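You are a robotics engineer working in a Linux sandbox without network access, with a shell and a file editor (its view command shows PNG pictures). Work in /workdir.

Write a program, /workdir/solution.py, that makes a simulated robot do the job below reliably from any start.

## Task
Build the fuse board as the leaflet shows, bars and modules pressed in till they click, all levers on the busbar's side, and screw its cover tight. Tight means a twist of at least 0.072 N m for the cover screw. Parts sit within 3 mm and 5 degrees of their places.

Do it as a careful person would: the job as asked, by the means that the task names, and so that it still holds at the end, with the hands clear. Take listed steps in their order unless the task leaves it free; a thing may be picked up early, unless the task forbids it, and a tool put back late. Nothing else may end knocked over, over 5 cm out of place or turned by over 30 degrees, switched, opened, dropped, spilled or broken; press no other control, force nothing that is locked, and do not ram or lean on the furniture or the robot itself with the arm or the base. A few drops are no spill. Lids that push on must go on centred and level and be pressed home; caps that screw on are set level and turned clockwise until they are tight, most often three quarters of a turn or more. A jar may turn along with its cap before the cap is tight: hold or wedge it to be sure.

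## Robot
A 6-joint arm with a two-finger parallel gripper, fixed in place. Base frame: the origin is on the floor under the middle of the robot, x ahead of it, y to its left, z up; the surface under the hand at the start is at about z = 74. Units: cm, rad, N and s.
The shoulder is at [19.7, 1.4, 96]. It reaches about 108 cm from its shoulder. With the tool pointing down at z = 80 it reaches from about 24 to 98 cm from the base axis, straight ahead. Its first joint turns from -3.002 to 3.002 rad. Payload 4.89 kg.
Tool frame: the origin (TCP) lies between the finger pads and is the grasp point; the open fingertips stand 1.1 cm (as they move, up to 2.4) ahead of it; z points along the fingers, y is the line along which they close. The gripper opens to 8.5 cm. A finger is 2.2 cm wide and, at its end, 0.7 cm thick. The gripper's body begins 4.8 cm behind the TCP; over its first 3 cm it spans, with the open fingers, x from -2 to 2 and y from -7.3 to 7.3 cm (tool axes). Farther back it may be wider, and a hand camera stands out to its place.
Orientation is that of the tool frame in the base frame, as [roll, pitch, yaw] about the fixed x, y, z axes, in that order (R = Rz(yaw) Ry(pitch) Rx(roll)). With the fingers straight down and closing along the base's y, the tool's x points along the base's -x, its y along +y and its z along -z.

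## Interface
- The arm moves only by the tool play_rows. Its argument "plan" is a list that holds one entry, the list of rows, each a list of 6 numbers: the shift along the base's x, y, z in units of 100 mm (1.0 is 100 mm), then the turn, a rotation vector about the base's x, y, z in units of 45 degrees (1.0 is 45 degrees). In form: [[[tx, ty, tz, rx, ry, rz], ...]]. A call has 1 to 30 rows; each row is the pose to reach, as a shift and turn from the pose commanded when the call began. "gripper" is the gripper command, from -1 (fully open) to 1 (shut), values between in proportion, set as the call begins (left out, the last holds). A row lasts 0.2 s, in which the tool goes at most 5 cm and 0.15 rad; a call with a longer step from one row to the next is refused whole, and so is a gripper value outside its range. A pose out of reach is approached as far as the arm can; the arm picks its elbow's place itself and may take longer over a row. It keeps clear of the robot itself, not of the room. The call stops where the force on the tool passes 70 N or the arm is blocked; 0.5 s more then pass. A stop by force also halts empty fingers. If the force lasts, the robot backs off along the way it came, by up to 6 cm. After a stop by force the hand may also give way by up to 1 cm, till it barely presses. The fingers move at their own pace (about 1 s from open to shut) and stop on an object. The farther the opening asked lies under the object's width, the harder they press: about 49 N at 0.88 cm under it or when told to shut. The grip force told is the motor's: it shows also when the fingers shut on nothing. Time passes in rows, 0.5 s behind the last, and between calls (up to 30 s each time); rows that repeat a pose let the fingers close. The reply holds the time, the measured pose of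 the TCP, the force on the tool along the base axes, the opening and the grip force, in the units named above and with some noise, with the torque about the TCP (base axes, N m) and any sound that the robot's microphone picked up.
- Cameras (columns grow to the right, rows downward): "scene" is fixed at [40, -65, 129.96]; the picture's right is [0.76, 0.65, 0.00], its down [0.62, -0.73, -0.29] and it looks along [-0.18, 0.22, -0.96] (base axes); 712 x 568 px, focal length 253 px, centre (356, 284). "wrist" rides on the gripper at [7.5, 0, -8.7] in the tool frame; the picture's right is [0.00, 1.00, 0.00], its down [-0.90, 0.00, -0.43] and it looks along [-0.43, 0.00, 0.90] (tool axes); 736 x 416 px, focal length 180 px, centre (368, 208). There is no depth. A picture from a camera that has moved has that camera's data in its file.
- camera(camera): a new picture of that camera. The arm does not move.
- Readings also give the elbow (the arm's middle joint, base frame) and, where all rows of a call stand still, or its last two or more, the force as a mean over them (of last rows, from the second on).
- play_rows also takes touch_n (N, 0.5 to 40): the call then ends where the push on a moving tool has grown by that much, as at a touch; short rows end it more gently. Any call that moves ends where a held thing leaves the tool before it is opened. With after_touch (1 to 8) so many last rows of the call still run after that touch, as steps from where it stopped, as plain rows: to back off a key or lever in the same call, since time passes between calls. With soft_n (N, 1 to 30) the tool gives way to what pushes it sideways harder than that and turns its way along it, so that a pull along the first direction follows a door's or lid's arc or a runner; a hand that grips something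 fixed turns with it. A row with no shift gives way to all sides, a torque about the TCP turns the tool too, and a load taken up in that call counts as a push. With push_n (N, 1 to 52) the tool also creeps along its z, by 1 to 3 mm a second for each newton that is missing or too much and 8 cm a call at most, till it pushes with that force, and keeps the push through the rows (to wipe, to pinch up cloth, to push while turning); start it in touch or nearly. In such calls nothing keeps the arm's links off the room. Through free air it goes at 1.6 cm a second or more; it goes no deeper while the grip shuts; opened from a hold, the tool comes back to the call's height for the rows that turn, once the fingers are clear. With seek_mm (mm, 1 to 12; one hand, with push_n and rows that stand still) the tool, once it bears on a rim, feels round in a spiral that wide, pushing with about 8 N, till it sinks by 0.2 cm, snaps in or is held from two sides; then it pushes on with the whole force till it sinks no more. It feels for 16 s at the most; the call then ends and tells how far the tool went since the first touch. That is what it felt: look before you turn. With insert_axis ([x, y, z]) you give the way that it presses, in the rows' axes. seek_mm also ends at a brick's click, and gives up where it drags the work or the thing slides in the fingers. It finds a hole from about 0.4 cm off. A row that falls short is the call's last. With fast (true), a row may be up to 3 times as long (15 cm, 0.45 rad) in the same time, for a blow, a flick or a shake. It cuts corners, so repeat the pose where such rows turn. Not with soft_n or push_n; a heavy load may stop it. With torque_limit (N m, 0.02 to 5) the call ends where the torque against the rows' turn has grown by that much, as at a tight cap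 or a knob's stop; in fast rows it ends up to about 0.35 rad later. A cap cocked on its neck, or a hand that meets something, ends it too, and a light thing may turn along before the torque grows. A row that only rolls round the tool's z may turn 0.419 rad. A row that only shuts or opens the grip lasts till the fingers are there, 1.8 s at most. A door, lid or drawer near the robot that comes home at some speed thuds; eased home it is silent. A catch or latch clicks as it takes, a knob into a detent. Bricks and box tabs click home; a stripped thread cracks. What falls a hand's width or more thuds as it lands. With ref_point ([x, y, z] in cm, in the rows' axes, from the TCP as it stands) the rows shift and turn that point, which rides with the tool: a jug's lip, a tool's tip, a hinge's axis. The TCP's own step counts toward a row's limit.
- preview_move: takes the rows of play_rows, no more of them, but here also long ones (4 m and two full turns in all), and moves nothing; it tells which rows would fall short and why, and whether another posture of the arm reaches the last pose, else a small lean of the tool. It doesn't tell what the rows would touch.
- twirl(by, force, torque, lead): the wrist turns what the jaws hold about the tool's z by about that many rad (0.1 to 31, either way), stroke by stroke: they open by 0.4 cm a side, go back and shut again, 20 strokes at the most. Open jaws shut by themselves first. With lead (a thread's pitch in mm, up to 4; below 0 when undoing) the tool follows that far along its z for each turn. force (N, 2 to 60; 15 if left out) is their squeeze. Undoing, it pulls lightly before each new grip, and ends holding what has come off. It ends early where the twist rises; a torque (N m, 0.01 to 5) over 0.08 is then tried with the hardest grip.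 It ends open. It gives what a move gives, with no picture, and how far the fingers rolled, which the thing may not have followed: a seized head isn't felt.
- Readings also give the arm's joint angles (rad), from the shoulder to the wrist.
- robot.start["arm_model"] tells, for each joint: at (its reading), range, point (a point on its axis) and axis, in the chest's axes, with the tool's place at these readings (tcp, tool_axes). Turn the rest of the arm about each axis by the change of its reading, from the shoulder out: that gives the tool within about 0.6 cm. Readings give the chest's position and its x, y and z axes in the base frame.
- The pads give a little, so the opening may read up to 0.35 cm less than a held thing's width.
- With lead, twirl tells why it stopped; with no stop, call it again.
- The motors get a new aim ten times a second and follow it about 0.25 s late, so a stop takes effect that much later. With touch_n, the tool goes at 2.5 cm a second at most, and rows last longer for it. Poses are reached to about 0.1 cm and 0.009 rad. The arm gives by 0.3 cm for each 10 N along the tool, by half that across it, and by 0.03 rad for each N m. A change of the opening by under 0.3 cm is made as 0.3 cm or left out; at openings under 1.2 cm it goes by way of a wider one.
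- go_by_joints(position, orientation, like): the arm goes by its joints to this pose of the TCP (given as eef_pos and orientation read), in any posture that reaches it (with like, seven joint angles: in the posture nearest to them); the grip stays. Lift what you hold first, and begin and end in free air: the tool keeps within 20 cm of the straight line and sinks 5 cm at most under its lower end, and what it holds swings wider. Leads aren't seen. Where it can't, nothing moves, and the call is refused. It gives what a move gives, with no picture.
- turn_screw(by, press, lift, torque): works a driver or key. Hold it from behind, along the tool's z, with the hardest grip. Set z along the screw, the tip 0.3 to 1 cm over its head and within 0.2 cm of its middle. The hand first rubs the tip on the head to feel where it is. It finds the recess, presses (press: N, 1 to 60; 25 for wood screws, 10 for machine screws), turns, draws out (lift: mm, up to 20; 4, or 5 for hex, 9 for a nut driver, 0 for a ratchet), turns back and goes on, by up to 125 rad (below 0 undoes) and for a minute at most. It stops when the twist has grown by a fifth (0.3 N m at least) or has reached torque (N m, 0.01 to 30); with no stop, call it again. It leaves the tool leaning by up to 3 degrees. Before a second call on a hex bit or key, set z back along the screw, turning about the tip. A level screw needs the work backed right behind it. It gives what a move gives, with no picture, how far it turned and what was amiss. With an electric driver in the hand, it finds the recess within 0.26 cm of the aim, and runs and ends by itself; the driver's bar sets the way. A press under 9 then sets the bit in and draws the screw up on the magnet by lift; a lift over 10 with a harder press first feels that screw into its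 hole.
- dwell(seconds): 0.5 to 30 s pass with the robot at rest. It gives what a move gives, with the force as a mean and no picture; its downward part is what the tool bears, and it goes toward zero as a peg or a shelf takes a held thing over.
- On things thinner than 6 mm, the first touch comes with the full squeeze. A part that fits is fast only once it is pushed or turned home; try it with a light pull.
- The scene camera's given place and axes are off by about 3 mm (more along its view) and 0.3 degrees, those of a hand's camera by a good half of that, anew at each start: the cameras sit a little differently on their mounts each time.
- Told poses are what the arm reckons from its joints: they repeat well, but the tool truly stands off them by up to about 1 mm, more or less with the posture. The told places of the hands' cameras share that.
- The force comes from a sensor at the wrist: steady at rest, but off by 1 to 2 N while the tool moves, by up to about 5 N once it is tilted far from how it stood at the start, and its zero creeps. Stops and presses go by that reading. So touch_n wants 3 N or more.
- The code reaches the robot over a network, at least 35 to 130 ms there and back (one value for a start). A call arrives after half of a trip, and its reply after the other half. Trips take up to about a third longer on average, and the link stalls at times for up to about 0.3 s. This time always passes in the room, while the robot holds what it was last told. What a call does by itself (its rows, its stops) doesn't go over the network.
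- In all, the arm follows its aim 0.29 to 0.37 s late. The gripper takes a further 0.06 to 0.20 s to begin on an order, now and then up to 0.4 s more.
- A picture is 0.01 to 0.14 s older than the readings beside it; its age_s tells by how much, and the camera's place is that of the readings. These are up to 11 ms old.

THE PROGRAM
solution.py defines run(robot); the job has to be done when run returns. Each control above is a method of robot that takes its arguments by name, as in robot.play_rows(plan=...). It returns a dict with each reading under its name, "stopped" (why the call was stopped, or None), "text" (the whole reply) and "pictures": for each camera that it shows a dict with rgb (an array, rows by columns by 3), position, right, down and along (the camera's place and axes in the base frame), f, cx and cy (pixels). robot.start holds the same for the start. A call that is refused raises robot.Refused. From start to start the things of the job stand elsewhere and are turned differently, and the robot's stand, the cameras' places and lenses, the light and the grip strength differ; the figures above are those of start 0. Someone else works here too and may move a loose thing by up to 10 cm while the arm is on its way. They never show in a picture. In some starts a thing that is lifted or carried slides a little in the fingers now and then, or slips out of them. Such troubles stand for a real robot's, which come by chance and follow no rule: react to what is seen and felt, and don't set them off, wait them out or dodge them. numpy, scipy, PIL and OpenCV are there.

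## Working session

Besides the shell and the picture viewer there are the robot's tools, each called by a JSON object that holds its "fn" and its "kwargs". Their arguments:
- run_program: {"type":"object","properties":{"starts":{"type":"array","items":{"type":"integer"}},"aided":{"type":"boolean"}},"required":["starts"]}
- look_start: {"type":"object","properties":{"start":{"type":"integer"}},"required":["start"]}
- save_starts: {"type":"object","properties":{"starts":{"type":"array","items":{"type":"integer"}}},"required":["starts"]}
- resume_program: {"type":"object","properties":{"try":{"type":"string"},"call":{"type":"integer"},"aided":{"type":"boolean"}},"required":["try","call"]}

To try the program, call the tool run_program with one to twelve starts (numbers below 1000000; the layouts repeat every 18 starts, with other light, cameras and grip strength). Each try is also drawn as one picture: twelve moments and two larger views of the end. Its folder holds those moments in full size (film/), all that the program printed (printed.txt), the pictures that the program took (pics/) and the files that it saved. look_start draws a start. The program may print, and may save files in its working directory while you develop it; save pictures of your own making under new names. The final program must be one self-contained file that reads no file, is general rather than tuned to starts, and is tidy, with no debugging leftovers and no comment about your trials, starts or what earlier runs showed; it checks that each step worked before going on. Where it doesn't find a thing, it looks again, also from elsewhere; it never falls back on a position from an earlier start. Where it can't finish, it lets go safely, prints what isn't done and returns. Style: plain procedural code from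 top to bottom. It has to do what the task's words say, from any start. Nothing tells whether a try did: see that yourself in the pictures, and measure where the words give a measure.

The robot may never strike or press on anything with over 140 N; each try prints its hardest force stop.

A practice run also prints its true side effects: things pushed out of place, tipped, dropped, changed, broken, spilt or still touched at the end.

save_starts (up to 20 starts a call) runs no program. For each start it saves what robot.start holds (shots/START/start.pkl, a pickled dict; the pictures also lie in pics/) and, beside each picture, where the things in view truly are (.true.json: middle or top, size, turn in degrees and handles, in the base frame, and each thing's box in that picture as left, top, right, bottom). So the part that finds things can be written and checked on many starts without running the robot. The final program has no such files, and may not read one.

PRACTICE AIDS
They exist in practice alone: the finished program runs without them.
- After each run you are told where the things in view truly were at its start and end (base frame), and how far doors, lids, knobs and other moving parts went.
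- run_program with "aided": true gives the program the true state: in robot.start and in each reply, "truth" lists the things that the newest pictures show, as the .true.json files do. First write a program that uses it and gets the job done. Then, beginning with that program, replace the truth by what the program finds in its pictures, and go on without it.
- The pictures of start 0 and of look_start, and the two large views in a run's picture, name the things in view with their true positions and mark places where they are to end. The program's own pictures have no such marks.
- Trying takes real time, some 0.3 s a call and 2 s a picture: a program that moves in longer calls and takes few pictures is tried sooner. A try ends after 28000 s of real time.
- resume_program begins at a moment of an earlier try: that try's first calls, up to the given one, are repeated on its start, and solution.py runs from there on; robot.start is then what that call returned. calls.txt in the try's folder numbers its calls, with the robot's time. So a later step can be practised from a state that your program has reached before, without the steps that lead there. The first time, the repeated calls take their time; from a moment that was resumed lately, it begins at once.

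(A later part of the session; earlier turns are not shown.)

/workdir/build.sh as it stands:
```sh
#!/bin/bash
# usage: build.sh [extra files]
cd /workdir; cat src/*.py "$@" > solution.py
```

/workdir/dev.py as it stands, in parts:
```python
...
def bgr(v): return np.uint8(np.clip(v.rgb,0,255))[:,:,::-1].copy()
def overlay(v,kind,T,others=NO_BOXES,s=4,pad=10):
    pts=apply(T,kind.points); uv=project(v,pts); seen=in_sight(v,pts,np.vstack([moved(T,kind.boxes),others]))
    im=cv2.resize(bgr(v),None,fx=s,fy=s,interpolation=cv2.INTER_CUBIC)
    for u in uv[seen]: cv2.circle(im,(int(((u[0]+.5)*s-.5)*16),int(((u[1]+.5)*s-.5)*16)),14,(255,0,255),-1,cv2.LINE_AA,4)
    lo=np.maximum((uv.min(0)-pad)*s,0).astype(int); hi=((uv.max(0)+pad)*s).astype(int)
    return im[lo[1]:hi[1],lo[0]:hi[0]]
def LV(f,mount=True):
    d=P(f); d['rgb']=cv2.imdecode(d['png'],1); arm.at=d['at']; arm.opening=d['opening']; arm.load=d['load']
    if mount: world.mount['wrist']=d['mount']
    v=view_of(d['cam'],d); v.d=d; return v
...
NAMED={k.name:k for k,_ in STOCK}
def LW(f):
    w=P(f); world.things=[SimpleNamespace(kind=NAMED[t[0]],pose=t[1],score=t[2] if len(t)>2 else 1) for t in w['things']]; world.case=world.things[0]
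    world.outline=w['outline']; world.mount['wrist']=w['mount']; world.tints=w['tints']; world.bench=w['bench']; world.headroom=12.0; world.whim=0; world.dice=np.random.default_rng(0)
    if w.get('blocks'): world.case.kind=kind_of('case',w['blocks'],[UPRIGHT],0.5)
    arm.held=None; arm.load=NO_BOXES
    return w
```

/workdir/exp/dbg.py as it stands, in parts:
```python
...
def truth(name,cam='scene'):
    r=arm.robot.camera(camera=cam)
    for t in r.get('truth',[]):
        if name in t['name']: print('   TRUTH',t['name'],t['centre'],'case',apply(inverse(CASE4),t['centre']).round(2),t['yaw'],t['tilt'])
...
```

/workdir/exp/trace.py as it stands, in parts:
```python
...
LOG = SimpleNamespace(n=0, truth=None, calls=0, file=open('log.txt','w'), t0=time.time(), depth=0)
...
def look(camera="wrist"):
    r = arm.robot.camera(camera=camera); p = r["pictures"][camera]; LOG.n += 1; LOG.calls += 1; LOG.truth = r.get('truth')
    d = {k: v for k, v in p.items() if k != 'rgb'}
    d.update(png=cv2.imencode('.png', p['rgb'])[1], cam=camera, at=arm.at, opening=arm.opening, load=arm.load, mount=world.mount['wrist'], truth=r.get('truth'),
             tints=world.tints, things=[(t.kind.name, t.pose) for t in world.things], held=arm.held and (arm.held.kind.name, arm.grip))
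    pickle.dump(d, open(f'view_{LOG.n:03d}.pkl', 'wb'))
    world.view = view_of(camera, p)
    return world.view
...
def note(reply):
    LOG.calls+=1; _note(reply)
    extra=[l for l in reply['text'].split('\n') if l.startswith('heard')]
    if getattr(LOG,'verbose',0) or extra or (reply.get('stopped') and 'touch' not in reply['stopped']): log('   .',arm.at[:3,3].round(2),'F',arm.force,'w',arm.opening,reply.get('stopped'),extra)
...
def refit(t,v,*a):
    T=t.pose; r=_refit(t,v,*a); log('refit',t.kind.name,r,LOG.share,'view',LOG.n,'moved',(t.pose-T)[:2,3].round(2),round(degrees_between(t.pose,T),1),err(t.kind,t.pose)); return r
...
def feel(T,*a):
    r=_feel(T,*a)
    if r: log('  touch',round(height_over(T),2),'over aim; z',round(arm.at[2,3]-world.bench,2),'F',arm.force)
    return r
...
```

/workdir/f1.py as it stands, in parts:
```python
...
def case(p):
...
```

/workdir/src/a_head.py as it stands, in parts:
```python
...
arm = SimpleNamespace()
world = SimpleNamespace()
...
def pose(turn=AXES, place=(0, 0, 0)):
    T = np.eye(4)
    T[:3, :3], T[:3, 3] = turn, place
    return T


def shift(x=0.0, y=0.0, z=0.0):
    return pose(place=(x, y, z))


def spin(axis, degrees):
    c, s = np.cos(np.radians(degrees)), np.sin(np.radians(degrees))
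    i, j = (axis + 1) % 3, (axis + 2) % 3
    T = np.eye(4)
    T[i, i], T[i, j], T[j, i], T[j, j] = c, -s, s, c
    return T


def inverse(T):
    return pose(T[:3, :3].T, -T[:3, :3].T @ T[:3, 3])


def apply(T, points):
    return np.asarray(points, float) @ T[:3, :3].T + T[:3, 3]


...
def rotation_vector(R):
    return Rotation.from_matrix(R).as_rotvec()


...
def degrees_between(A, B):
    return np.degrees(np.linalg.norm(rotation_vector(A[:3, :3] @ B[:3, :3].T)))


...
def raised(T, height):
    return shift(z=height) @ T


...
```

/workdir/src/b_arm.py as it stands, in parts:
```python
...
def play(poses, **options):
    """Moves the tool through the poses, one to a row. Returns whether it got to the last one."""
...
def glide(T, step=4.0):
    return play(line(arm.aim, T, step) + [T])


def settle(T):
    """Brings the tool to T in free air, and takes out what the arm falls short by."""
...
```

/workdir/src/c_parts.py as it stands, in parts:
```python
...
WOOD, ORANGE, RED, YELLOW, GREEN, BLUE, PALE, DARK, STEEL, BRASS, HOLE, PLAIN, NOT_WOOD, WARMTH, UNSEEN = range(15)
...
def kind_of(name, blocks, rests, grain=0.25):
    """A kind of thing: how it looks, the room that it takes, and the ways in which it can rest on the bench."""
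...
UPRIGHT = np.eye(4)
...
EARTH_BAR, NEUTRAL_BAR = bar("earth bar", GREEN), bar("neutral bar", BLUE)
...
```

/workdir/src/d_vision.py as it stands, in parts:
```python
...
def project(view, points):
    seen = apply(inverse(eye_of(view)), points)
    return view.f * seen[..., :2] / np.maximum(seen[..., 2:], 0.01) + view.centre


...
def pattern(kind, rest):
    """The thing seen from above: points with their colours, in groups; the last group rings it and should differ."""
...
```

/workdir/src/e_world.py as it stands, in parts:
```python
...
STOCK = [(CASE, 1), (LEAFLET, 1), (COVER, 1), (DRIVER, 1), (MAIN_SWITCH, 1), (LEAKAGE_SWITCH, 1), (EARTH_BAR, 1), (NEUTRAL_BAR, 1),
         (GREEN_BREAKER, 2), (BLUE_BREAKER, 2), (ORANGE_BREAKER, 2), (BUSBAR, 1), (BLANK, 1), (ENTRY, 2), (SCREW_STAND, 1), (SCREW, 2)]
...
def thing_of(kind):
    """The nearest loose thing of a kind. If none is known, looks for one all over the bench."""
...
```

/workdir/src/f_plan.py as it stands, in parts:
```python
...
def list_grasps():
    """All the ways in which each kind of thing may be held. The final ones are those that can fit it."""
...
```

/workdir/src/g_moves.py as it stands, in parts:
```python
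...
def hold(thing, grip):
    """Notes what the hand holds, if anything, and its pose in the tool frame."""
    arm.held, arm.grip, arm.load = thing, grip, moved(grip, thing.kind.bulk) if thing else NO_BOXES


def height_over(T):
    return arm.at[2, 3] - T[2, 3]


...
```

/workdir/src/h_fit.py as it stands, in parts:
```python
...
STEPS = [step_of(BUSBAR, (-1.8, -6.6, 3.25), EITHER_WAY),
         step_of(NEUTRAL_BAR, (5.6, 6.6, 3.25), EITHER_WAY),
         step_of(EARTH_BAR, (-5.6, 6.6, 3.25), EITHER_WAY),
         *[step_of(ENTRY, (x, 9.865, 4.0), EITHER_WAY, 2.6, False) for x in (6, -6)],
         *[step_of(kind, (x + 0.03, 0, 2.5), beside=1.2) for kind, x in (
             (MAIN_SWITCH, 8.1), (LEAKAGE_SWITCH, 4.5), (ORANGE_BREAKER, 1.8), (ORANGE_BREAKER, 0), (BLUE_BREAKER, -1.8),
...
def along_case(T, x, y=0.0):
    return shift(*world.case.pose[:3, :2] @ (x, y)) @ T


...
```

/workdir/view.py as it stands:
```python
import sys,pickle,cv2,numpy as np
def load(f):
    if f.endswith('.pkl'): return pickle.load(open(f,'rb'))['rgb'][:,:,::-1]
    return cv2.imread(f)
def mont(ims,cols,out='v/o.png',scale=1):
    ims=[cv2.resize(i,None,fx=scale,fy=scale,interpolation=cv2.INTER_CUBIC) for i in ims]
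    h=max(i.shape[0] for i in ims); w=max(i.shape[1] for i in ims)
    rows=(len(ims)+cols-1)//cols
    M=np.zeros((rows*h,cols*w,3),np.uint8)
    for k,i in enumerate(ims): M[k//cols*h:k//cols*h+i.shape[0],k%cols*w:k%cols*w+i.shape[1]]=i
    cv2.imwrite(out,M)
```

```bash
cd /workdir && ls runs | tail -30 && cut -c1-220 runs/026_start43/log.txt | grep -v "stopped in row" | head -120
```

```text
022_start27
022_start28
022_start29
022_start30
022_start31
022_start32
022_start33
022_start34
022_start35
023_start4
024_start36
024_start37
024_start38
024_start39
024_start40
024_start41
025_start42
025_start43
025_start44
025_start45
025_start46
025_start47
025_start48
025_start49
025_start50
025_start51
025_start52
025_start53
026_start40
026_start43
  11    find case [(0.43, [57.6, -35.0])]
  11    find leaflet [(0.35, [75.6, -44.5])]
  23    find case [(0.5, [57.7, -34.8])]
  39    find leaflet [(0.29, [75.7, -44.5])]
  39    find cover [(0.73, [89.2, -7.8])]
  39    find screwdriver [(0.45, [66.2, -4.4])]
  39    find main switch [(0.36, [32.4, -39.7])]
  39    find earth leakage switch [(0.55, [23.5, -74.9])]
  39    find earth bar [(0.52, [28.1, -43.8])]
  39    find neutral bar [(0.54, [13.2, -55.8])]
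  39    find green lever breaker [(0.42, [34.7, -67.5]), (0.37, [35.9, -59.3])]
  39    find blue lever breaker [(0.38, [49.4, -67.5]), (0.37, [37.2, -49.9])]
  39    find orange lever breaker [(0.4, [27.3, -57.4]), (0.39, [41.9, -47.5])]
  39    find busbar [(0.58, [39.2, -23.9])]
  39    find blanking module [(0.52, [52.9, -5.4])]
  39    find cable entry [(0.52, [63.6, -8.6]), (0.37, [50.7, -13.2])]
  39    find screw stand [(0.68, [70.7, 7.8])]
  39    find screw [(0.62, [76.5, 12.8]), (0.46, [71.6, 16.8])]
  42      find screw [(0.55, [76.5, 12.5])]
  42    confirm screw True view 18 [76.5  12.49 74.42] yaw -20.0 up [-0.99  0.    0.17] err [ 3.74 -3.91  0.02] tyaw 103.0 tilt 78
  44      find screw [(0.53, [71.6, 16.8])]
  44    confirm screw True view 19 [71.6  16.82 74.42] yaw 154.5 up [-0.99  0.    0.17] err [-0.07 -0.04  0.02] tyaw 103.0 tilt 78
  44  survey DONE  t 137 real 98 cpu 34
  46      find busbar [(0.84, [39.2, -23.8])]
  46    confirm busbar True view 20 [ 39.19 -23.78  74.6 ] yaw 50.4 up [0. 1. 0.] err [-0.01 -0.01  0.  ] tyaw 50.0 tilt 90
  46    neighbours [0.73, 0.75, 0.82, 0.64] True
  46    plan busbar last False w 2.6 back [-0.5   0.87  0.  ] open 4.2/4.2 to [ 20.93 -60.07  81.5 ] yaw -135.0 up [-1.  0.  0.] q [-1.4  1.1  0.7  0.9  2.1  2.8]
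  49      refit busbar True 0.78 view 21 moved [0.05 0.03] 0.3 err [0.04 0.02 0.  ] tyaw 50.0 tilt 90
  63    pick busbar w 2.61 grip 41.6
  66      grip [0.59, 0.6, 0.6] view 22 changed [0. 0. 0.] 0.0 err [ 0.01 -0.02  0.08] tyaw 63.0 tilt 90
  71        touch 0.67 over aim; z 8.28 F [-0.1  0.2  0.1]
  76    put done
  79      find busbar [(0.77, [20.9, -60.0])]
  79    confirm busbar True view 23 [ 20.92 -60.01  81.5 ] yaw -136.8 up [-1.  0.  0.] err [-0.03  0.1   0.  ] tyaw 45.0 tilt 90
  79    neighbours [0.83, 0.81, 0.79, 0.75, 0.76, 0.87, 0.75] True
  79    plan busbar last True w 1.2 back [0. 0. 1.] open 2.8/2.1 to [ 55.19 -28.49  77.25] yaw 37.0 up [0. 0. 1.] q [-0.8  0.5  1.9  2.4  1.6 -1.4]
  82      refit busbar True 0.79 view 24 moved [0.09 0.02] 2.5 err [0.1  0.08 0.  ] tyaw 45.0 tilt 90
  97    pick busbar w 1.2 grip 42.0
 100    grip [0.28, 0.33, 0.34] view 25 changed [0. 0. 0.] 0.0 err [0.1  0.06 0.04] tyaw 37.0 tilt 1
 100    refit case True 0.72 view 25 moved [0.   0.01] 0.0 err [-0.07  0.06  0.  ] tyaw -143.0 tilt 0
 110        touch 0.78 over aim; z 6.92 F [-0.3 -0.4 -0.2]
 115        touch 0.78 over aim; z 6.92 F [-0.8  0.4  2.5]
 118        touch 0.61 over aim; z 6.75 F [ 3.3 -0.4 -0.6]
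 118    find_seat busbar h 0.31 off [-0.11  0.23]
 125         . [ 55.41 -28.6   80.45] F [ 0.    4.09 26.  ] w 1.2 None ['heard: snap']
 127    press True z 6.45
 131  install DONE busbar t 301 real 202 cpu 37
 133      find neutral bar [(0.79, [13.3, -55.7])]
 133    confirm neutral bar True view 26 [ 13.3  -55.73  74.6 ] yaw -169.8 up [0. 1. 0.] err [-0.02  0.05  0.  ] tyaw -170.0 tilt 90
 133    neighbours [0.78, 0.66, 0.72] True
 133    plan neutral bar last False w 8.0 back [0.   0.71 0.71] open 8.5/8.5 to [ 70.01 -15.99  74.  ] yaw -45.0 up [0. 0. 1.] q [-0.2  1.   1.2  1.7  2.2 -0.8]
 136      refit neutral bar True 0.94 view 27 moved [-0.01 -0.04] 0.3 err [-0.02  0.01  0.  ] tyaw -170.0 tilt 90
 150    pick neutral bar w 8.01 grip 41.0
 153      grip [0.27, 0.68, 0.5] view 28 changed [-0.04 -0.   -0.04] 0.6 err [0.06 0.03 0.18] tyaw -45.0 tilt 0
 158        touch 0.88 over aim; z 2.13 F [1.2 0.7 1.5]
 163    put done
 165      find neutral bar []
 165    confirm neutral bar False view 29 [ 70.08 -16.01  74.  ] yaw -45.0 up [0. 0. 1.] err [-0.02 -0.01  0.  ] tyaw -46.0 tilt 0
 169    find neutral bar []
 194    find neutral bar [(0.12, [70.0, -15.9])]
 196      find neutral bar []
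 196    confirm neutral bar False view 45 [ 70.08 -16.01  74.  ] yaw -45.0 up [0. 0. 1.] err [-0.02 -0.01  0.  ] tyaw -46.0 tilt 0
 268    find neutral bar [(0.2, [70.1, -16.0])]
 270      find neutral bar []
 270    confirm neutral bar False view 81 [ 70.08 -16.01  74.  ] yaw -45.0 up [0. 0. 1.] err [-0.02 -0.01  0.  ] tyaw -46.0 tilt 0
 270  install TROUBLE the neutral bar was not found
 271  recover done
 273      find case [(0.58, [57.7, -34.9])]
 273    confirm case True view 82 [ 57.69 -34.85  74.  ] yaw -142.9 up [0. 0. 1.] err [-0.01  0.05  0.  ] tyaw -143.0 tilt 0
 275      find neutral bar []
 275    confirm neutral bar False view 83 [ 70.08 -16.01  74.  ] yaw -45.0 up [0. 0. 1.] err [-0.02 -0.01  0.  ] tyaw -46.0 tilt 0
 279    find neutral bar []
 304    find neutral bar [(0.12, [70.0, -15.9])]
 306      find neutral bar []
 306    confirm neutral bar False view 99 [ 70.08 -16.01  74.  ] yaw -45.0 up [0. 0. 1.] err [-0.02 -0.01  0.  ] tyaw -46.0 tilt 0
 379    find neutral bar [(0.2, [70.1, -16.0])]
 382      find neutral bar []
 382    confirm neutral bar False view 135 [ 70.08 -16.01  74.  ] yaw -45.0 up [0. 0. 1.] err [-0.02 -0.01  0.  ] tyaw -46.0 tilt 0
 382  install TROUBLE the neutral bar was not found
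 383  recover done
 385      find case [(0.58, [57.7, -34.9])]
 385    confirm case True view 136 [ 57.69 -34.85  74.  ] yaw -142.9 up [0. 0. 1.] err [-0.01  0.05  0.  ] tyaw -143.0 tilt 0
 387      find neutral bar []
 387    confirm neutral bar False view 137 [ 70.08 -16.01  74.  ] yaw -45.0 up [0. 0. 1.] err [-0.02 -0.01  0.  ] tyaw -46.0 tilt 0
 391    find neutral bar []
 416    find neutral bar [(0.12, [70.0, -15.9])]
 418      find neutral bar []
 418    confirm neutral bar False view 153 [ 70.08 -16.01  74.  ] yaw -45.0 up [0. 0. 1.] err [-0.02 -0.01  0.  ] tyaw -46.0 tilt 0
 490    find neutral bar [(0.21, [70.1, -16.0])]
 492      find neutral bar []
 492    confirm neutral bar False view 189 [ 70.08 -16.01  74.  ] yaw -45.0 up [0. 0. 1.] err [-0.02 -0.01  0.  ] tyaw -46.0 tilt 0
 492  install TROUBLE the neutral bar was not found
 493  recover done
 495      find case [(0.57, [57.7, -34.9])]
 495    confirm case True view 190 [ 57.66 -34.85  74.  ] yaw -142.9 up [0. 0. 1.] err [-0.04  0.05  0.  ] tyaw -143.0 tilt 0
 497      find neutral bar []
 497    confirm neutral bar False view 191 [ 70.08 -16.01  74.  ] yaw -45.0 up [0. 0. 1.] err [-0.02 -0.01  0.  ] tyaw -46.0 tilt 0
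 501    find neutral bar []
 526    find neutral bar [(0.12, [70.0, -15.9])]
 528      find neutral bar [(0.1, [70.0, -15.9])]
 528    confirm neutral bar False view 207 [ 70.08 -16.01  74.  ] yaw -45.0 up [0. 0. 1.] err [-0.02 -0.01  0.  ] tyaw -46.0 tilt 0
 600    find neutral bar [(0.21, [70.1, -16.0])]
 602      find neutral bar []
 602    confirm neutral bar False view 243 [ 70.08 -16.01  74.  ] yaw -45.0 up [0. 0. 1.] err [-0.02 -0.01  0.  ] tyaw -46.0 tilt 0
 602  install TROUBLE the neutral bar was not found
 603  recover done
 605      find case [(0.56, [57.7, -34.9])]
 605    confirm case True view 244 [ 57.66 -34.86  74.  ] yaw -142.9 up [0. 0. 1.] err [-0.04  0.04  0.  ] tyaw -143.0 tilt 0
 607      find neutral bar []
 607    confirm neutral bar False view 245 [ 70.08 -16.01  74.  ] yaw -45.0 up [0. 0. 1.] err [-0.02 -0.01  0.  ] tyaw -46.0 tilt 0
 611    find neutral bar []
 636    find neutral bar [(0.13, [70.0, -15.9])]
 638      find neutral bar []
 638    confirm neutral bar False view 261 [ 70.08 -16.01  74.  ] yaw -45.0 up [0. 0. 1.] err [-0.02 -0.01  0.  ] tyaw -46.0 tilt 0
 712    find neutral bar [(0.22, [70.1, -16.0])]
 714      find neutral bar []
 714    confirm neutral bar False view 297 [ 70.08 -16.01  74.  ] yaw -45.0 up [0. 0. 1.] err [-0.02 -0.01  0.  ] tyaw -46.0 tilt 0
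 714  install TROUBLE the neutral bar was not found
 715  recover done
 717      find case [(0.57, [57.7, -34.9])]
```

```bash
cd /workdir && ls exp && cat exp/e13.py exp/e14.py | cut -c1-200
```

```text
dbg.py
e1.py
e10.py
e11.py
e12.py
e13.py
e14.py
e15.py
e16.py
e2.py
e3.py
e4.py
e5.py
e6.py
e7.py
e8.py
e9.py
lib0.py
lib1.py
r1.py
trace.py
def run(robot):
    arm.robot=robot; arm.heard=''; arm.base=np.array([6,0,96.]); world.bench=74.0; world.headroom=13; arm.cut=100
    note(robot.dwell(seconds=0.5)); arm.aim=arm.at
    F=shift(80,-8,74)@spin(2,45)
    D=F@shift(-6.06,-1.15,0.535)@spin(2,-0.8)@spin(1,90-3.1)   # z to the butt, x down
    up=D[2,:3]
    g=min((grasp0(1,3.26,(0,0,15),up,[],k) for k in (1,-1)),key=lambda g:abs(joints_for(D@g)[5]))
    print(reachable(D@g)); pick0(D@g,3.26,5); glide(raised(arm.aim,3)); brief('lift')
    Q=shift(96,-18,74.535)@spin(2,155)@spin(1,90-3.1)
    print(reachable(Q@g),joints_for(Q@g))
    put0(Q@g,5)
    T=tool_down(apply(Q,(0,0,12))+[0,0,8],65)@shift(x=-7.5); travel(T); snap('laid')
    c,s=np.cos(np.radians(62-3.1)),np.sin(np.radians(62-3.1))
    g=max((grasp0(1,3.26,(0,0,16.7),(-c,0,s),[((-1,0,0),-1.3)],k) for k in (1,-1)),key=lambda g:(Q@g)[2,0])
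    print(reachable(Q@g),joints_for(Q@g),lowest(moved(Q@g,hand(3.3))),lowest(arm_outline(Q@g)))
    pick0(Q@g,3.26,5); glide(raised(arm.aim,5)); snap('held')
    H=CASE4@shift(-11.7,0,8.01+1)
    T=min((H@spin(2,a)@g for a in range(0,360,10)),key=lambda T:abs(joints_for(T)[5]))
    travel(raised(T,3),moved(inverse(g),solids([(-1,-1,0),(1,1,20)]))); settle(T); snap('above'); print(repr(T),repr(g))
def hit(v,uv,z):
    d=np.array(v['along'])+np.array(v['right'])*(uv[0]-v['cx'])/v['f']+np.array(v['down'])*(uv[1]-v['cy'])/v['f']; p=np.array(v['position'])
    return p+d*(z-p[2])/d[2]
def run(robot):
    arm.robot=robot; arm.heard=''; arm.base=np.array([6,0,96.]); world.bench=74.0; world.headroom=13; arm.cut=100
    note(robot.dwell(seconds=0.5)); arm.aim=arm.at
    v=snap('a'); tip=hit(v,(370.6,112.7),83.04); head=hit(v,(365.4,106.6),82.0); print(tip,head)
    local=apply(inverse(arm.at),tip)
    settle(shift(*(head-tip)[:2],-0.6)@arm.at); snap('b')
    note(robot.dwell(seconds=2)); F0=arm.force; T0=np.array(arm.reply['torque']); print(F0,T0)
    def tell(tag):
        p=apply(arm.at,local); F=arm.force-F0; M=np.array(arm.reply['torque'])-T0+np.cross((arm.at[:3,3]-p)/100,F)
        print(tag,p.round(2),F.round(1),M.round(3),arm.reply['torque'][2],arm.reply['stopped'],arm.heard)
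    feel(raised(arm.at,-1.5),4,0.05); tell('touch'); snap('c')
    A=raised(arm.at,-0.22); play([A]*3); tell('press'); p=apply(A,local)
    for k in range(1,37):
        play([pose(place=p)@spin(2,-5*k)@pose(place=-p)@A]*4); tell(5*k)
        if k%9==0: snap(f'd{k//9}')
```

```bash
cd /workdir && cut -c1-200 runs/026_start40/log.txt | grep -v "stopped in row" | sed -n 20,70p; cat > t14.py <<'EOF'
from dev import *
w=LW('runs/026_start43/state_0130.pkl')
v=LV('runs/026_start43/view_029.pkl')
T=[p for n,p in v.d['things'] if n=='neutral bar'][0]
a=overlay(v,NEUTRAL_BAR,T,s=6)
pts=project(v,apply(T,NEUTRAL_BAR.points)); lo=(pts.min(0)-10).astype(int); hi=(pts.max(0)+10).astype(int)
ims=[a]+[cv2.resize(cv2.cvtColor(v.shades[c],cv2.COLOR_GRAY2BGR)[lo[1]:hi[1],lo[0]:hi[0]],None,fx=6,fy=6) for c in (BRASS,BLUE,PLAIN)]
ims.append(cv2.resize(bgr(v)[lo[1]:hi[1],lo[0]:hi[0]],None,fx=6,fy=6))
mont(ims,3,scale=.7)
c=project(v,apply(T,[(0.3,0,2.4),(1,0.2,2.4),(-1.3,0.3,2.4)])).round().astype(int)
for u in c: print(v.rgb[u[1],u[0]], cv2.cvtColor(v.rgb[u[1]:u[1]+1,u[0]:u[0]+1],cv2.COLOR_RGB2HSV))
for g in pattern(NEUTRAL_BAR,UPRIGHT): print(len(g),set(g[:,3]),set(g[:,2].round(2)),g[:3])
EOF
python t14.py
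```

```text
  44    confirm blue lever breaker True view 19 [ 36.8  -76.94  74.  ] yaw -101.2 up [0. 0. 1.] err [ 0.   -0.04 -0.03] tyaw -101.0 tilt 0
  46      find screw [(0.51, [63.3, -11.6])]
  46    confirm screw True view 20 [ 63.32 -11.55  74.42] yaw -92.1 up [-0.99  0.    0.17] 
  48      find screw [(0.59, [65.1, -15.6])]
  48    confirm screw True view 21 [ 65.09 -15.57  74.42] yaw -163.5 up [-0.99  0.    0.17] 
  48  survey DONE  t 142 real 100 cpu 33
  50      find busbar [(0.77, [34.1, -50.0])]
  50    confirm busbar True view 22 [ 34.15 -49.95  74.6 ] yaw -158.7 up [0. 1. 0.] err [-0.13 -0.04  0.  ] tyaw -159.0 tilt 90
  50    neighbours [0.77, 0.91, 0.73, 0.8, 0.77, 0.75, 0.76, 0.59] True
  50    plan busbar last False w 2.6 back [-0.5   0.87  0.  ] open 4.2/4.2 to [ 27.91 -49.06  81.5 ] yaw -135.0 up [-1.  0.  0.] q [-1.2  1.   1.1  1.   2.  -0.2]
  53      refit busbar True 0.89 view 23 moved [0.05 0.03] 0.1 err [-0.07 -0.01  0.  ] tyaw -159.0 tilt 90
  67    pick busbar w 2.6 grip 50.5
  70      grip [0.45, 0.51, 0.51] view 24 changed [0. 0. 0.] 0.0 err [-0.02  0.04 -0.06] tyaw 157.0 tilt 90
  75        touch 0.58 over aim; z 8.28 F [1.5 1.5 1.6]
  80    put done
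  82      find busbar [(0.62, [27.9, -49.3])]
  82    confirm busbar True view 25 [ 27.89 -49.27  81.5 ] yaw -137.4 up [-1.  0.  0.] err [-0.07 -0.05  0.  ] tyaw 45.0 tilt 90
  82    neighbours [0.88, 0.79, 0.75, 0.71, 0.79, 0.68] True
  82    plan busbar last True w 1.2 back [0. 0. 1.] open 2.8/2.1 to [ 61.84 -32.44  77.25] yaw 46.1 up [0. 0. 1.] q [-0.7  0.6  1.7  2.3  1.6 -1.5]
  85      refit busbar True 0.83 view 26 moved [-0.  0.] 1.4 err [-0.05 -0.07  0.  ] tyaw 45.0 tilt 90
 100    pick busbar w 1.2 grip 50.6
 103    grip [0.44, 0.63, 0.63] view 27 changed [-0.21  0.    0.4 ] 1.7 err [ 0.23  0.26 -0.41] tyaw 46.0 tilt 0
 103    refit case True 0.73 view 27 moved [-0.01  0.02] 0.0 err [0.04 0.01 0.  ] tyaw -134.0 tilt 0
 113        touch 0.3 over aim; z 6.87 F [ 0.4 -1.3  0. ]
 113    find_seat busbar h -0.00 off [0.07 0.03]
 127    press False z 6.60
 134        touch 1.39 over aim; z 8.47 F [0.5 0.1 0.9]
 149      press False z 8.48
 150    thumb False
 150  install DONE busbar t 340 real 232 cpu 36
 152      find neutral bar [(0.69, [56.6, -76.7])]
 152    confirm neutral bar True view 28 [ 56.61 -76.73  74.6 ] yaw -55.2 up [0. 1. 0.] err [-0.07 -0.01  0.  ] tyaw -55.0 tilt 90
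 152    neighbours [0.77, 0.65, 0.68, 0.71] True
 152    plan neutral bar last False w 2.4 back [-0.26  0.97  0.  ] open 4.0/4.0 to [ 72.15 -13.29  74.6 ] yaw -105.0 up [0. 1. 0.] q [-0.3  0.7  1.6  2.4  1.8  1.5]
 155      refit neutral bar True 0.74 view 29 moved [ 0.01 -0.06] 0.5 err [-0.06 -0.06  0.  ] tyaw -55.0 tilt 90
 169    pick neutral bar w 2.48 grip 50.9
 172      grip [0.44, 0.45, 0.49] view 30 changed [0. 0. 0.] 0.0 err [-0.03 -0.06  0.  ] tyaw -105.0 tilt 91
 177        touch 0.62 over aim; z 2.71 F [ 0.  -0.7  0.8]
 182    put done
 184      find neutral bar [(0.81, [72.2, -13.3])]
 184    confirm neutral bar True view 31 [ 72.16 -13.34  74.6 ] yaw -104.9 up [0. 1. 0.] err [-0.   -0.03  0.  ] tyaw -105.0 tilt 90
 184    neighbours [0.27, 0.79] True
 184    plan neutral bar last False w 8.0 back [0.   0.71 0.71] open 8.5/8.5 to [ 70.99 -12.98  74.  ] yaw -60.0 up [0. 0. 1.] q [-0.2  1.1  1.   1.4  2.1 -0.6]
 187      refit neutral bar True 0.8 view 32 moved [-0. -0.] 0.0 err [-0.01 -0.03  0.  ] tyaw -105.0 tilt 90
 201    pick neutral bar w 8.0 grip 50.1
 203      grip [0.31, 0.63, 0.6] view 33 changed [-0.12  0.    0.21] 0.1 err [-0.03  0.03 -0.1 ] tyaw -60.0 tilt 0
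 205        touch 0.58 over aim; z 2.16 F [1.9 0.7 0.9]
 210    put done
 212      find neutral bar []
 212    confirm neutral bar False view 34 [ 70.95 -12.98  74.  ] yaw -60.0 up [0. 0. 1.] err [-0.05 -0.08  0.  ] tyaw -60.0 tilt 0
 216    find neutral bar []
[156.83061  143.65811  127.659584] [[[ 32.906334    0.1860034 156.83061  ]]]
[175.08054 132.53017  74.45122] [[[ 34.62944      0.57476014 175.08054   ]]]
[135.8946   108.839806  78.598175] [[[ 31.668602     0.42162403 135.8946    ]]]
8 {np.float64(5.0)} {np.float64(1.5)} [[-3.84400462 -0.46900462  1.5         5.        ]
 [-3.84400462 -0.34400462  1.5         5.        ]
 [-3.84400462 -0.21900462  1.5         5.        ]]
40 {np.float64(9.0)} {np.float64(2.4)} [[-3.46900462 -0.21900462  2.40000153  9.        ]
 [-3.09400462 -0.21900462  2.40000153  9.        ]
 [-2.34400462 -0.21900462  2.40000153  9.        ]]
40 {np.float64(5.0)} {np.float64(1.5)} [[-3.96900462 -1.09400462  1.5         5.        ]
 [-3.59400462 -1.09400462  1.5         5.        ]
 [-2.71900462 -1.09400462  1.5         5.        ]]
```

View /workdir/v/o.png

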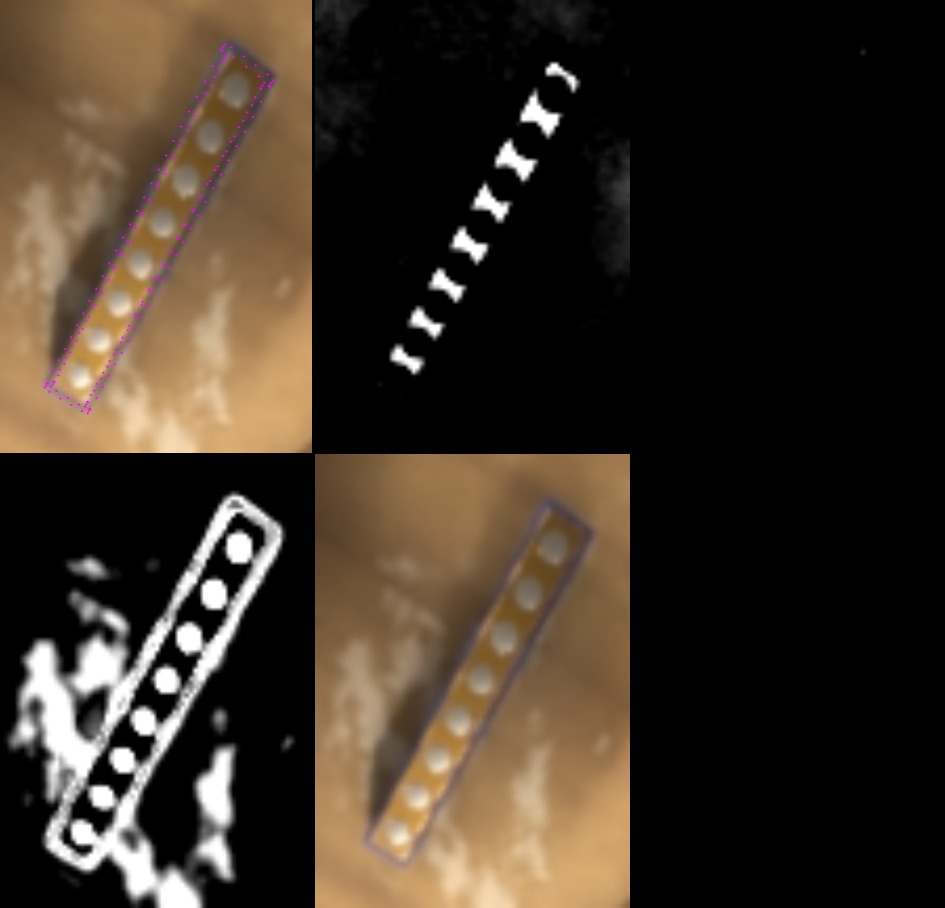

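```bash
cd /workdir && cat > t14.py <<'EOF'
from dev import *
w=LW('runs/026_start43/state_0130.pkl')
ims=[]
for f in ('026_start40/view_027','026_start43/view_025','026_start40/view_033','026_start43/view_028'):
    v=LV('runs/'+f+'.pkl'); n,g=v.d['held']; k=NAMED[n]
    a=overlay(v,k,arm.at@g,s=4,pad=14); print(a.shape); ims.append(a[:700,:480])
mont(ims,4,scale=.8)
EOF
python t14.py
```

```text
(909, 208, 3)
(893, 205, 3)
(199, 620, 3)
(199, 609, 3)
```

View /workdir/v/o.png

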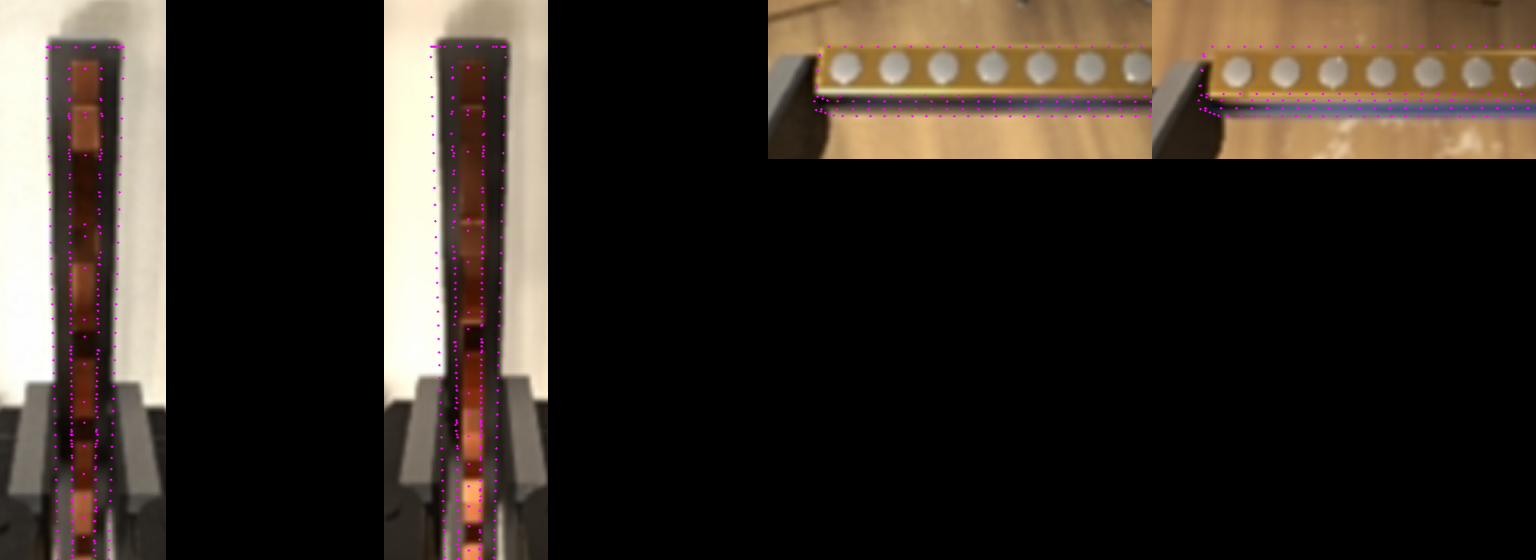

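```bash
cd /workdir && grep -l seek_mm exp/*.py; grep -n "seek_mm" exp/*.py | cut -c1-200; grep -l "seek" runs/*/calls.txt | head; sed -n 100,132p runs/026_start43/calls.txt | cut -c1-220
```

```text
100 257.3 s play_rows
101 258.4 s play_rows
102 259.5 s play_rows
103 260.6 s play_rows
104 265.1 s play_rows
105 266.1 s play_rows
106 267.2 s play_rows
107 268.4 s play_rows
108 269.4 s play_rows
109 272.4 s play_rows
110 273.5 s play_rows
111 274.6 s play_rows
112 275.7 s play_rows
113 276.8 s play_rows
114 278.6 s play_rows
115 279.7 s play_rows
116 280.8 s play_rows
117 283.1 s play_rows
118 284.4 s play_rows
119 285.7 s play_rows
120 287.0 s play_rows
121 288.3 s play_rows
122 289.6 s play_rows
123 290.9 s play_rows
124 292.2 s play_rows
125 293.3 s play_rows
126 294.8 s play_rows
127 295.9 s play_rows
128 298.0 s play_rows
129 299.7 s play_rows
130 301.0 s play_rows
131 307.3 s play_rows
132 307.4 s camera
```

```bash
cd /workdir
cat > mkres.py <<'EOF'
import sys,pickle,base64,zlib
w=pickle.load(open(sys.argv[1],'rb'))
if len(sys.argv)>2:
    v=pickle.load(open(sys.argv[2],'rb')); w['things']=[(n,p,1) for n,p in v['things']]; w['held']=v['held']; w['mount']=v['mount']
blob=base64.b64encode(zlib.compress(pickle.dumps(w))).decode()
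open('exp/res.py','w').write(f'''

import base64,zlib
def restore(robot):
    w=pickle.loads(zlib.decompress(base64.b64decode("{blob}")))
    arm.robot, arm.heard = robot, ""
    hold(None, None); list_grasps(); arm.base=w['base']; note(robot.start); arm.aim=arm.at; LOG.calls=w['calls']
    named={{k.name:k for k,_ in STOCK}}
    world.things=[SimpleNamespace(kind=named[t[0]],pose=t[1],score=t[2]) for t in w['things']]; world.case=world.things[0]
    world.outline=w['outline']; world.mount={{'wrist':w['mount'],'scene':np.eye(4)}}; world.tints=w['tints']; world.bench=w['bench']; world.headroom=12.0
    world.whim=0; world.dice=np.random.default_rng(0); world.views=[]
    for k,v in w.get('more',{{}}).items(): setattr(world,k,v)
    world.case.kind=kind_of('case',w['blocks'],[UPRIGHT],0.5)
    if w.get('held'):
        hold(thing_of(named[w['held'][0]]),w['held'][1]); arm.width=arm.opening
    return w
''')
EOF
python mkres.py runs/026_start43/state_0043.pkl runs/026_start43/view_025.pkl
cat > exp/s1.py <<'EOF'
def run(robot):
    restore(robot); step=STEPS[0]; case=world.case
    T=min((case.pose@step.site@spin(2,t)@inverse(arm.grip) for t in step.turns),key=lambda T:degrees_between(T,arm.at))
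    def tell(tag):
        print(tag,'h',round(height_over(T),2),'off',(case.pose[:3,:2].T@(arm.at-T)[:3,3]).round(2),'rot',np.degrees(rotation_vector(arm.at[:3,:3]@T[:3,:3].T)).round(2),'F',arm.force,arm.reply['torque'],'t',arm.reply['t'])
    settle(raised(T,height_over(T))); tell('settled'); feel(raised(T,1.3)); tell('down')
    for off in ((0,0),(0.25,-0.2),(-0.2,0.3)):
        A=along_case(T,*off); settle(raised(A,1.0)); tell(f'over {off}')
        feel(raised(A,-.3),4,.1); tell('touch')
        note(robot.play_rows(plan=[[[0]*6]*2],push_n=10,seek_mm=4,insert_axis=[0,0,-1])); tell('seek'); print(arm.reply['text'])
        arm.aim=arm.at; glide(raised(arm.at,1.5),.5); arm.aim=arm.at
    settle(raised(T,10)); refit(case,look()); print(LOG.truth[:3])
EOF
./build.sh exp/trace.py exp/res.py exp/s1.py
```

```text
(no output)
```

{"fn": "resume_program", "kwargs": {"try": "026_start43", "call": 99, "aided": true}}

```text
start 43: the program ran to its end; ended at 326 s after 26 calls; force stops 0; side effects: fb busbar is still touched; picture: runs/027_start43/film.png
truly, at the start (base frame, cm): fuse board case middle [57.8, -34.9, 77.7], turned -143.0 degrees; cable entry middle [63.7, -8.5, 75.7], turned -113.0 degrees; cable entry middle [50.7, -13.2, 75.7], turned 140.0 degrees; fuse board cover middle [89.2, -7.9, 75.3], turned 38.0 degrees; earth bar middle [27.3, -44.6, 74.6], turned -48.0 degrees; neutral bar middle [13.1, -54.6, 74.6], turned -170.0 degrees; busbar middle [40.2, -24.6, 74.6], turned 50.0 degrees; main switch middle [32.5, -39.8, 77.9], turned -148.0 degrees; earth leakage switch middle [23.8, -71.1, 75.8], turned 88.0 degrees; orange lever breaker middle [27.4, -57.4, 77.9], turned -133.0 degrees; orange lever breaker middle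 [42.0, -47.5, 77.9], turned -117.0 degrees; blue lever breaker middle [37.3, -49.9, 77.9], turned -127.0 degrees; blue lever breaker middle [49.5, -67.6, 77.9], turned -148.0 degrees; green lever breaker middle [34.8, -67.6, 77.9], turned -103.0 degrees; green lever breaker middle [36.0, -59.4, 77.9], turned -145.0 degrees; blanking module middle [56.5, -5.5, 74.9], turned -2.0 degrees
truly, at the end (base frame, cm): fuse board case middle [57.4, -34.9, 77.7], turned -143.0 degrees; cable entry middle [50.7, -13.2, 75.7], turned 140.0 degrees; fuse board cover middle [89.2, -7.9, 75.3], turned 38.0 degrees; earth bar middle [27.3, -44.6, 74.6], turned -48.0 degrees; neutral bar middle [13.1, -54.6, 74.6], turned -170.0 degrees; busbar middle [55.1, -28.6, 88.6], turned 37.0 degrees; main switch middle [32.5, -39.8, 77.9], turned -148.0 degrees; earth leakage switch middle [23.8, -71.1, 75.8], turned 88.0 degrees; orange lever breaker middle [27.4, -57.4, 77.9], turned -133.0 degrees; orange lever breaker middle [42.0, -47.5, 77.9], turned -117.0 degrees; blue lever breaker middle [37.3, -49.9, 77.9], turned -127.0 degrees; blue lever breaker middle [49.5, -67.6, 77.9], turned -148.0 degrees; green lever breaker middle [34.8, -67.6, 77.9], turned -103.0 degrees; green lever breaker middle [36.0, -59.4, 77.9], turned -145.0 degrees; blanking module middle [56.5, -5.5, 74.9], turned -2.0 degrees; fuse board leaflet middle [83.1, -50.7, 87.3], turned -130.0 degrees
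e tool's z of: [4.363, -1.571]
the tool went since the first touch: [0.37, -0.07, -0.36]
chest position: [0.01, 0.01, 96.01]
chest axes: [[1.0, 0.0001, 0.0], [-0.0001, 1.0, 0.0], [0.0, 0.0, 1.0]]
stopped in row 2: it sank and bears again, or is held from two sides; the commanded pose is now the measured one
over (0.25, -0.2) h 1.01 off [ 0.18 -0.24] rot [ 0.06 -0.24 -0.13] F [ 0.6 -0.4 -0.1] [0.08, 0.07, 0.01] t 281.7
touch h 0.54 off [ 0.29 -0.19] rot [ 0.06 -0.24 -0.13] F [ 0.7 -0.1  0.7] [0.01, 0.13, 0.01] t 283.9
seek h 0.08 off [-0.22  0.23] rot [-0.44  0.24  0.22] F [ 0.74 -0.16  7.54] [0.1, -0.01, 0.03] t 294.5
t: 294.5
eef_pos: [55.5, -28.55, 80.52]
orientation: [-3.138, -0.008, -2.492]
contact_force: [-0.7, -0.4, 1.8]
mean force: [0.74, -0.16, 7.54]
torque: [0.1, -0.01, 0.03]
gripper_width: 1.2
grip_force: 41.6
joint angles: [-0.756, 0.471, 0.0, 1.937, 2.412, 1.58, -1.405]
elbow: [20.5, -12.8, 133.9]
joints allow a turn about the tool's z of: [4.363, -1.571]
the tool went since the first touch: [0.66, -0.03, -0.39]
chest position: [0.01, 0.01, 96.01]
chest axes: [[1.0, 0.0, 0.0001], [0.0, 1.0, 0.0], [-0.0001, 0.0, 1.0]]
stopped in row 2: it sank and bears again, or is held from two sides; the commanded pose is now the measured one
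over (-0.2, 0.3) h 1.04 off [-0.27  0.24] rot [-0.   -0.15  0.1 ] F [ 0.2 -0.1 -0.4] [0.02, 0.02, 0.01] t 299.3
touch h 0.09 off [-0.12  0.27] rot [-0.16 -0.12 -0.41] F [0.4 0.2 0.8] [-0.03, 0.07, 0.02] t 302.5
seek h 0.04 off [0.06 0.11] rot [-0.63  0.03 -1.79] F [0.89 0.05 7.48] [0.08, 0.01, 1.13] t 319.8
t: 319.8
eef_pos: [55.2, -28.62, 80.48]
orientation: [-3.133, -0.007, -2.527]
contact_force: [-1.2, -4.8, 6.5]
mean force: [0.89, 0.05, 7.48]
torque: [0.08, 0.01, 1.13]
gripper_width: 1.23
grip_force: 41.8
joint angles: [-0.761, 0.468, 0.0, 1.948, 2.423, 1.58, -1.375]
elbow: [20.4, -12.7, 133.88]
joints allow a turn about the tool's z of: [4.363, -1.571]
the tool went since the first touch: [-0.27, 0.01, -0.04]
chest position: [0.0, 0.01, 96.01]
chest axes: [[1.0, 0.0, 0.0002], [0.0, 1.0, 0.0], [-0.0002, 0.0, 1.0]]
[{'name': 'fuse board case', 'centre': [57.4, -34.9, 77.7], 'size': [30.0, 22.4, 7.4], 'yaw': -143.0, 'tilt': 0, 'foot_top_z': [74.0, 81.4]}, {'name': 'cable entry', 'centre': [63.7, -8.5, 75.7], 'size': [4.6, 1.4, 3.4], 'yaw': -113.0, 'tilt': 0, 'foot_top_z': [74.0, 77.4]}, {'name': 'cable entry', 'centre': [50.7, -13.2, 75.7], 'size': [4.6, 1.4, 3.4], 'yaw': 140.0, 'tilt': 0, 'foot_top_z': [74.0, 77.4]}]
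```

```bash
cd /workdir && head -8 runs/027_start43/printed.txt; cat > exp/s1.py <<'EOF'
def run(robot):
    restore(robot); step=STEPS[0]; case=world.case
    T=min((case.pose@step.site@spin(2,t)@inverse(arm.grip) for t in step.turns),key=lambda T:degrees_between(T,arm.at))
    def tell(tag):
        print(f'{tag:22s}',(arm.at-T)[:3,3].round(2),'rot',np.degrees(rotation_vector(arm.at[:3,:3]@T[:3,:3].T)).round(2),arm.reply['t'])
    T=raised(T,3); glide(T); tell('first')
    for k in range(3): play([arm.aim]*3); tell('wait')
    for d in [(.1,0,0)]*4+[(-.1,0,0)]*4+[(0,.1,0)]*4+[(0,-.1,0)]*4+[(0,0,-.3)]*3+[(0,0,.3)]*3:
        glide(shift(*d)@arm.aim); tell(str((arm.aim-T)[:3,3].round(2)))
    for k in range(2): play([arm.aim]*5); tell('wait')
    for k in range(3):
        feel(raised(arm.aim,-1),4,.1); tell('feel'+str((arm.aim-T)[:3,3].round(2)))
        glide(raised(arm.aim,1),.5); tell('up'+str((arm.aim-T)[:3,3].round(2)))
    for k in range(5):
        arm.aim=arm.at; glide(T,1); tell('settle')
EOF
./build.sh exp/trace.py exp/res.py exp/s1.py
```

```text
settled h 8.73 off [0.01 0.04] rot [-0.19 -0.28 -0.19] F [ 0.1 -0.6 -0.9] [0.09, 0.02, 0.0] t 259.5
down h 1.31 off [-0.02 -0.01] rot [0.39 0.3  0.39] F [ 0.2  0.1 -0.2] [0.01, 0.02, 0.01] t 264.0
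over (0, 0) h 1.01 off [0.01 0.01] rot [ 0.31 -0.27 -0.3 ] F [ 0.  -0.6 -0.3] [0.09, 0.0, 0.0] t 267.3
touch h 0.5 off [ 0.03 -0.01] rot [ 0.18 -0.08 -0.3 ] F [0.3 0.  0.4] [0.02, 0.07, -0.01] t 269.4
seek h 0.13 off [-0.22  0.27] rot [-0.31  0.27 -0.07] F [ 0.15 -0.15  7.58] [0.16, 0.02, 0.02] t 276.9
t: 276.9
eef_pos: [55.52, -28.58, 80.57]
orientation: [-3.14, -0.007, -2.497]
```

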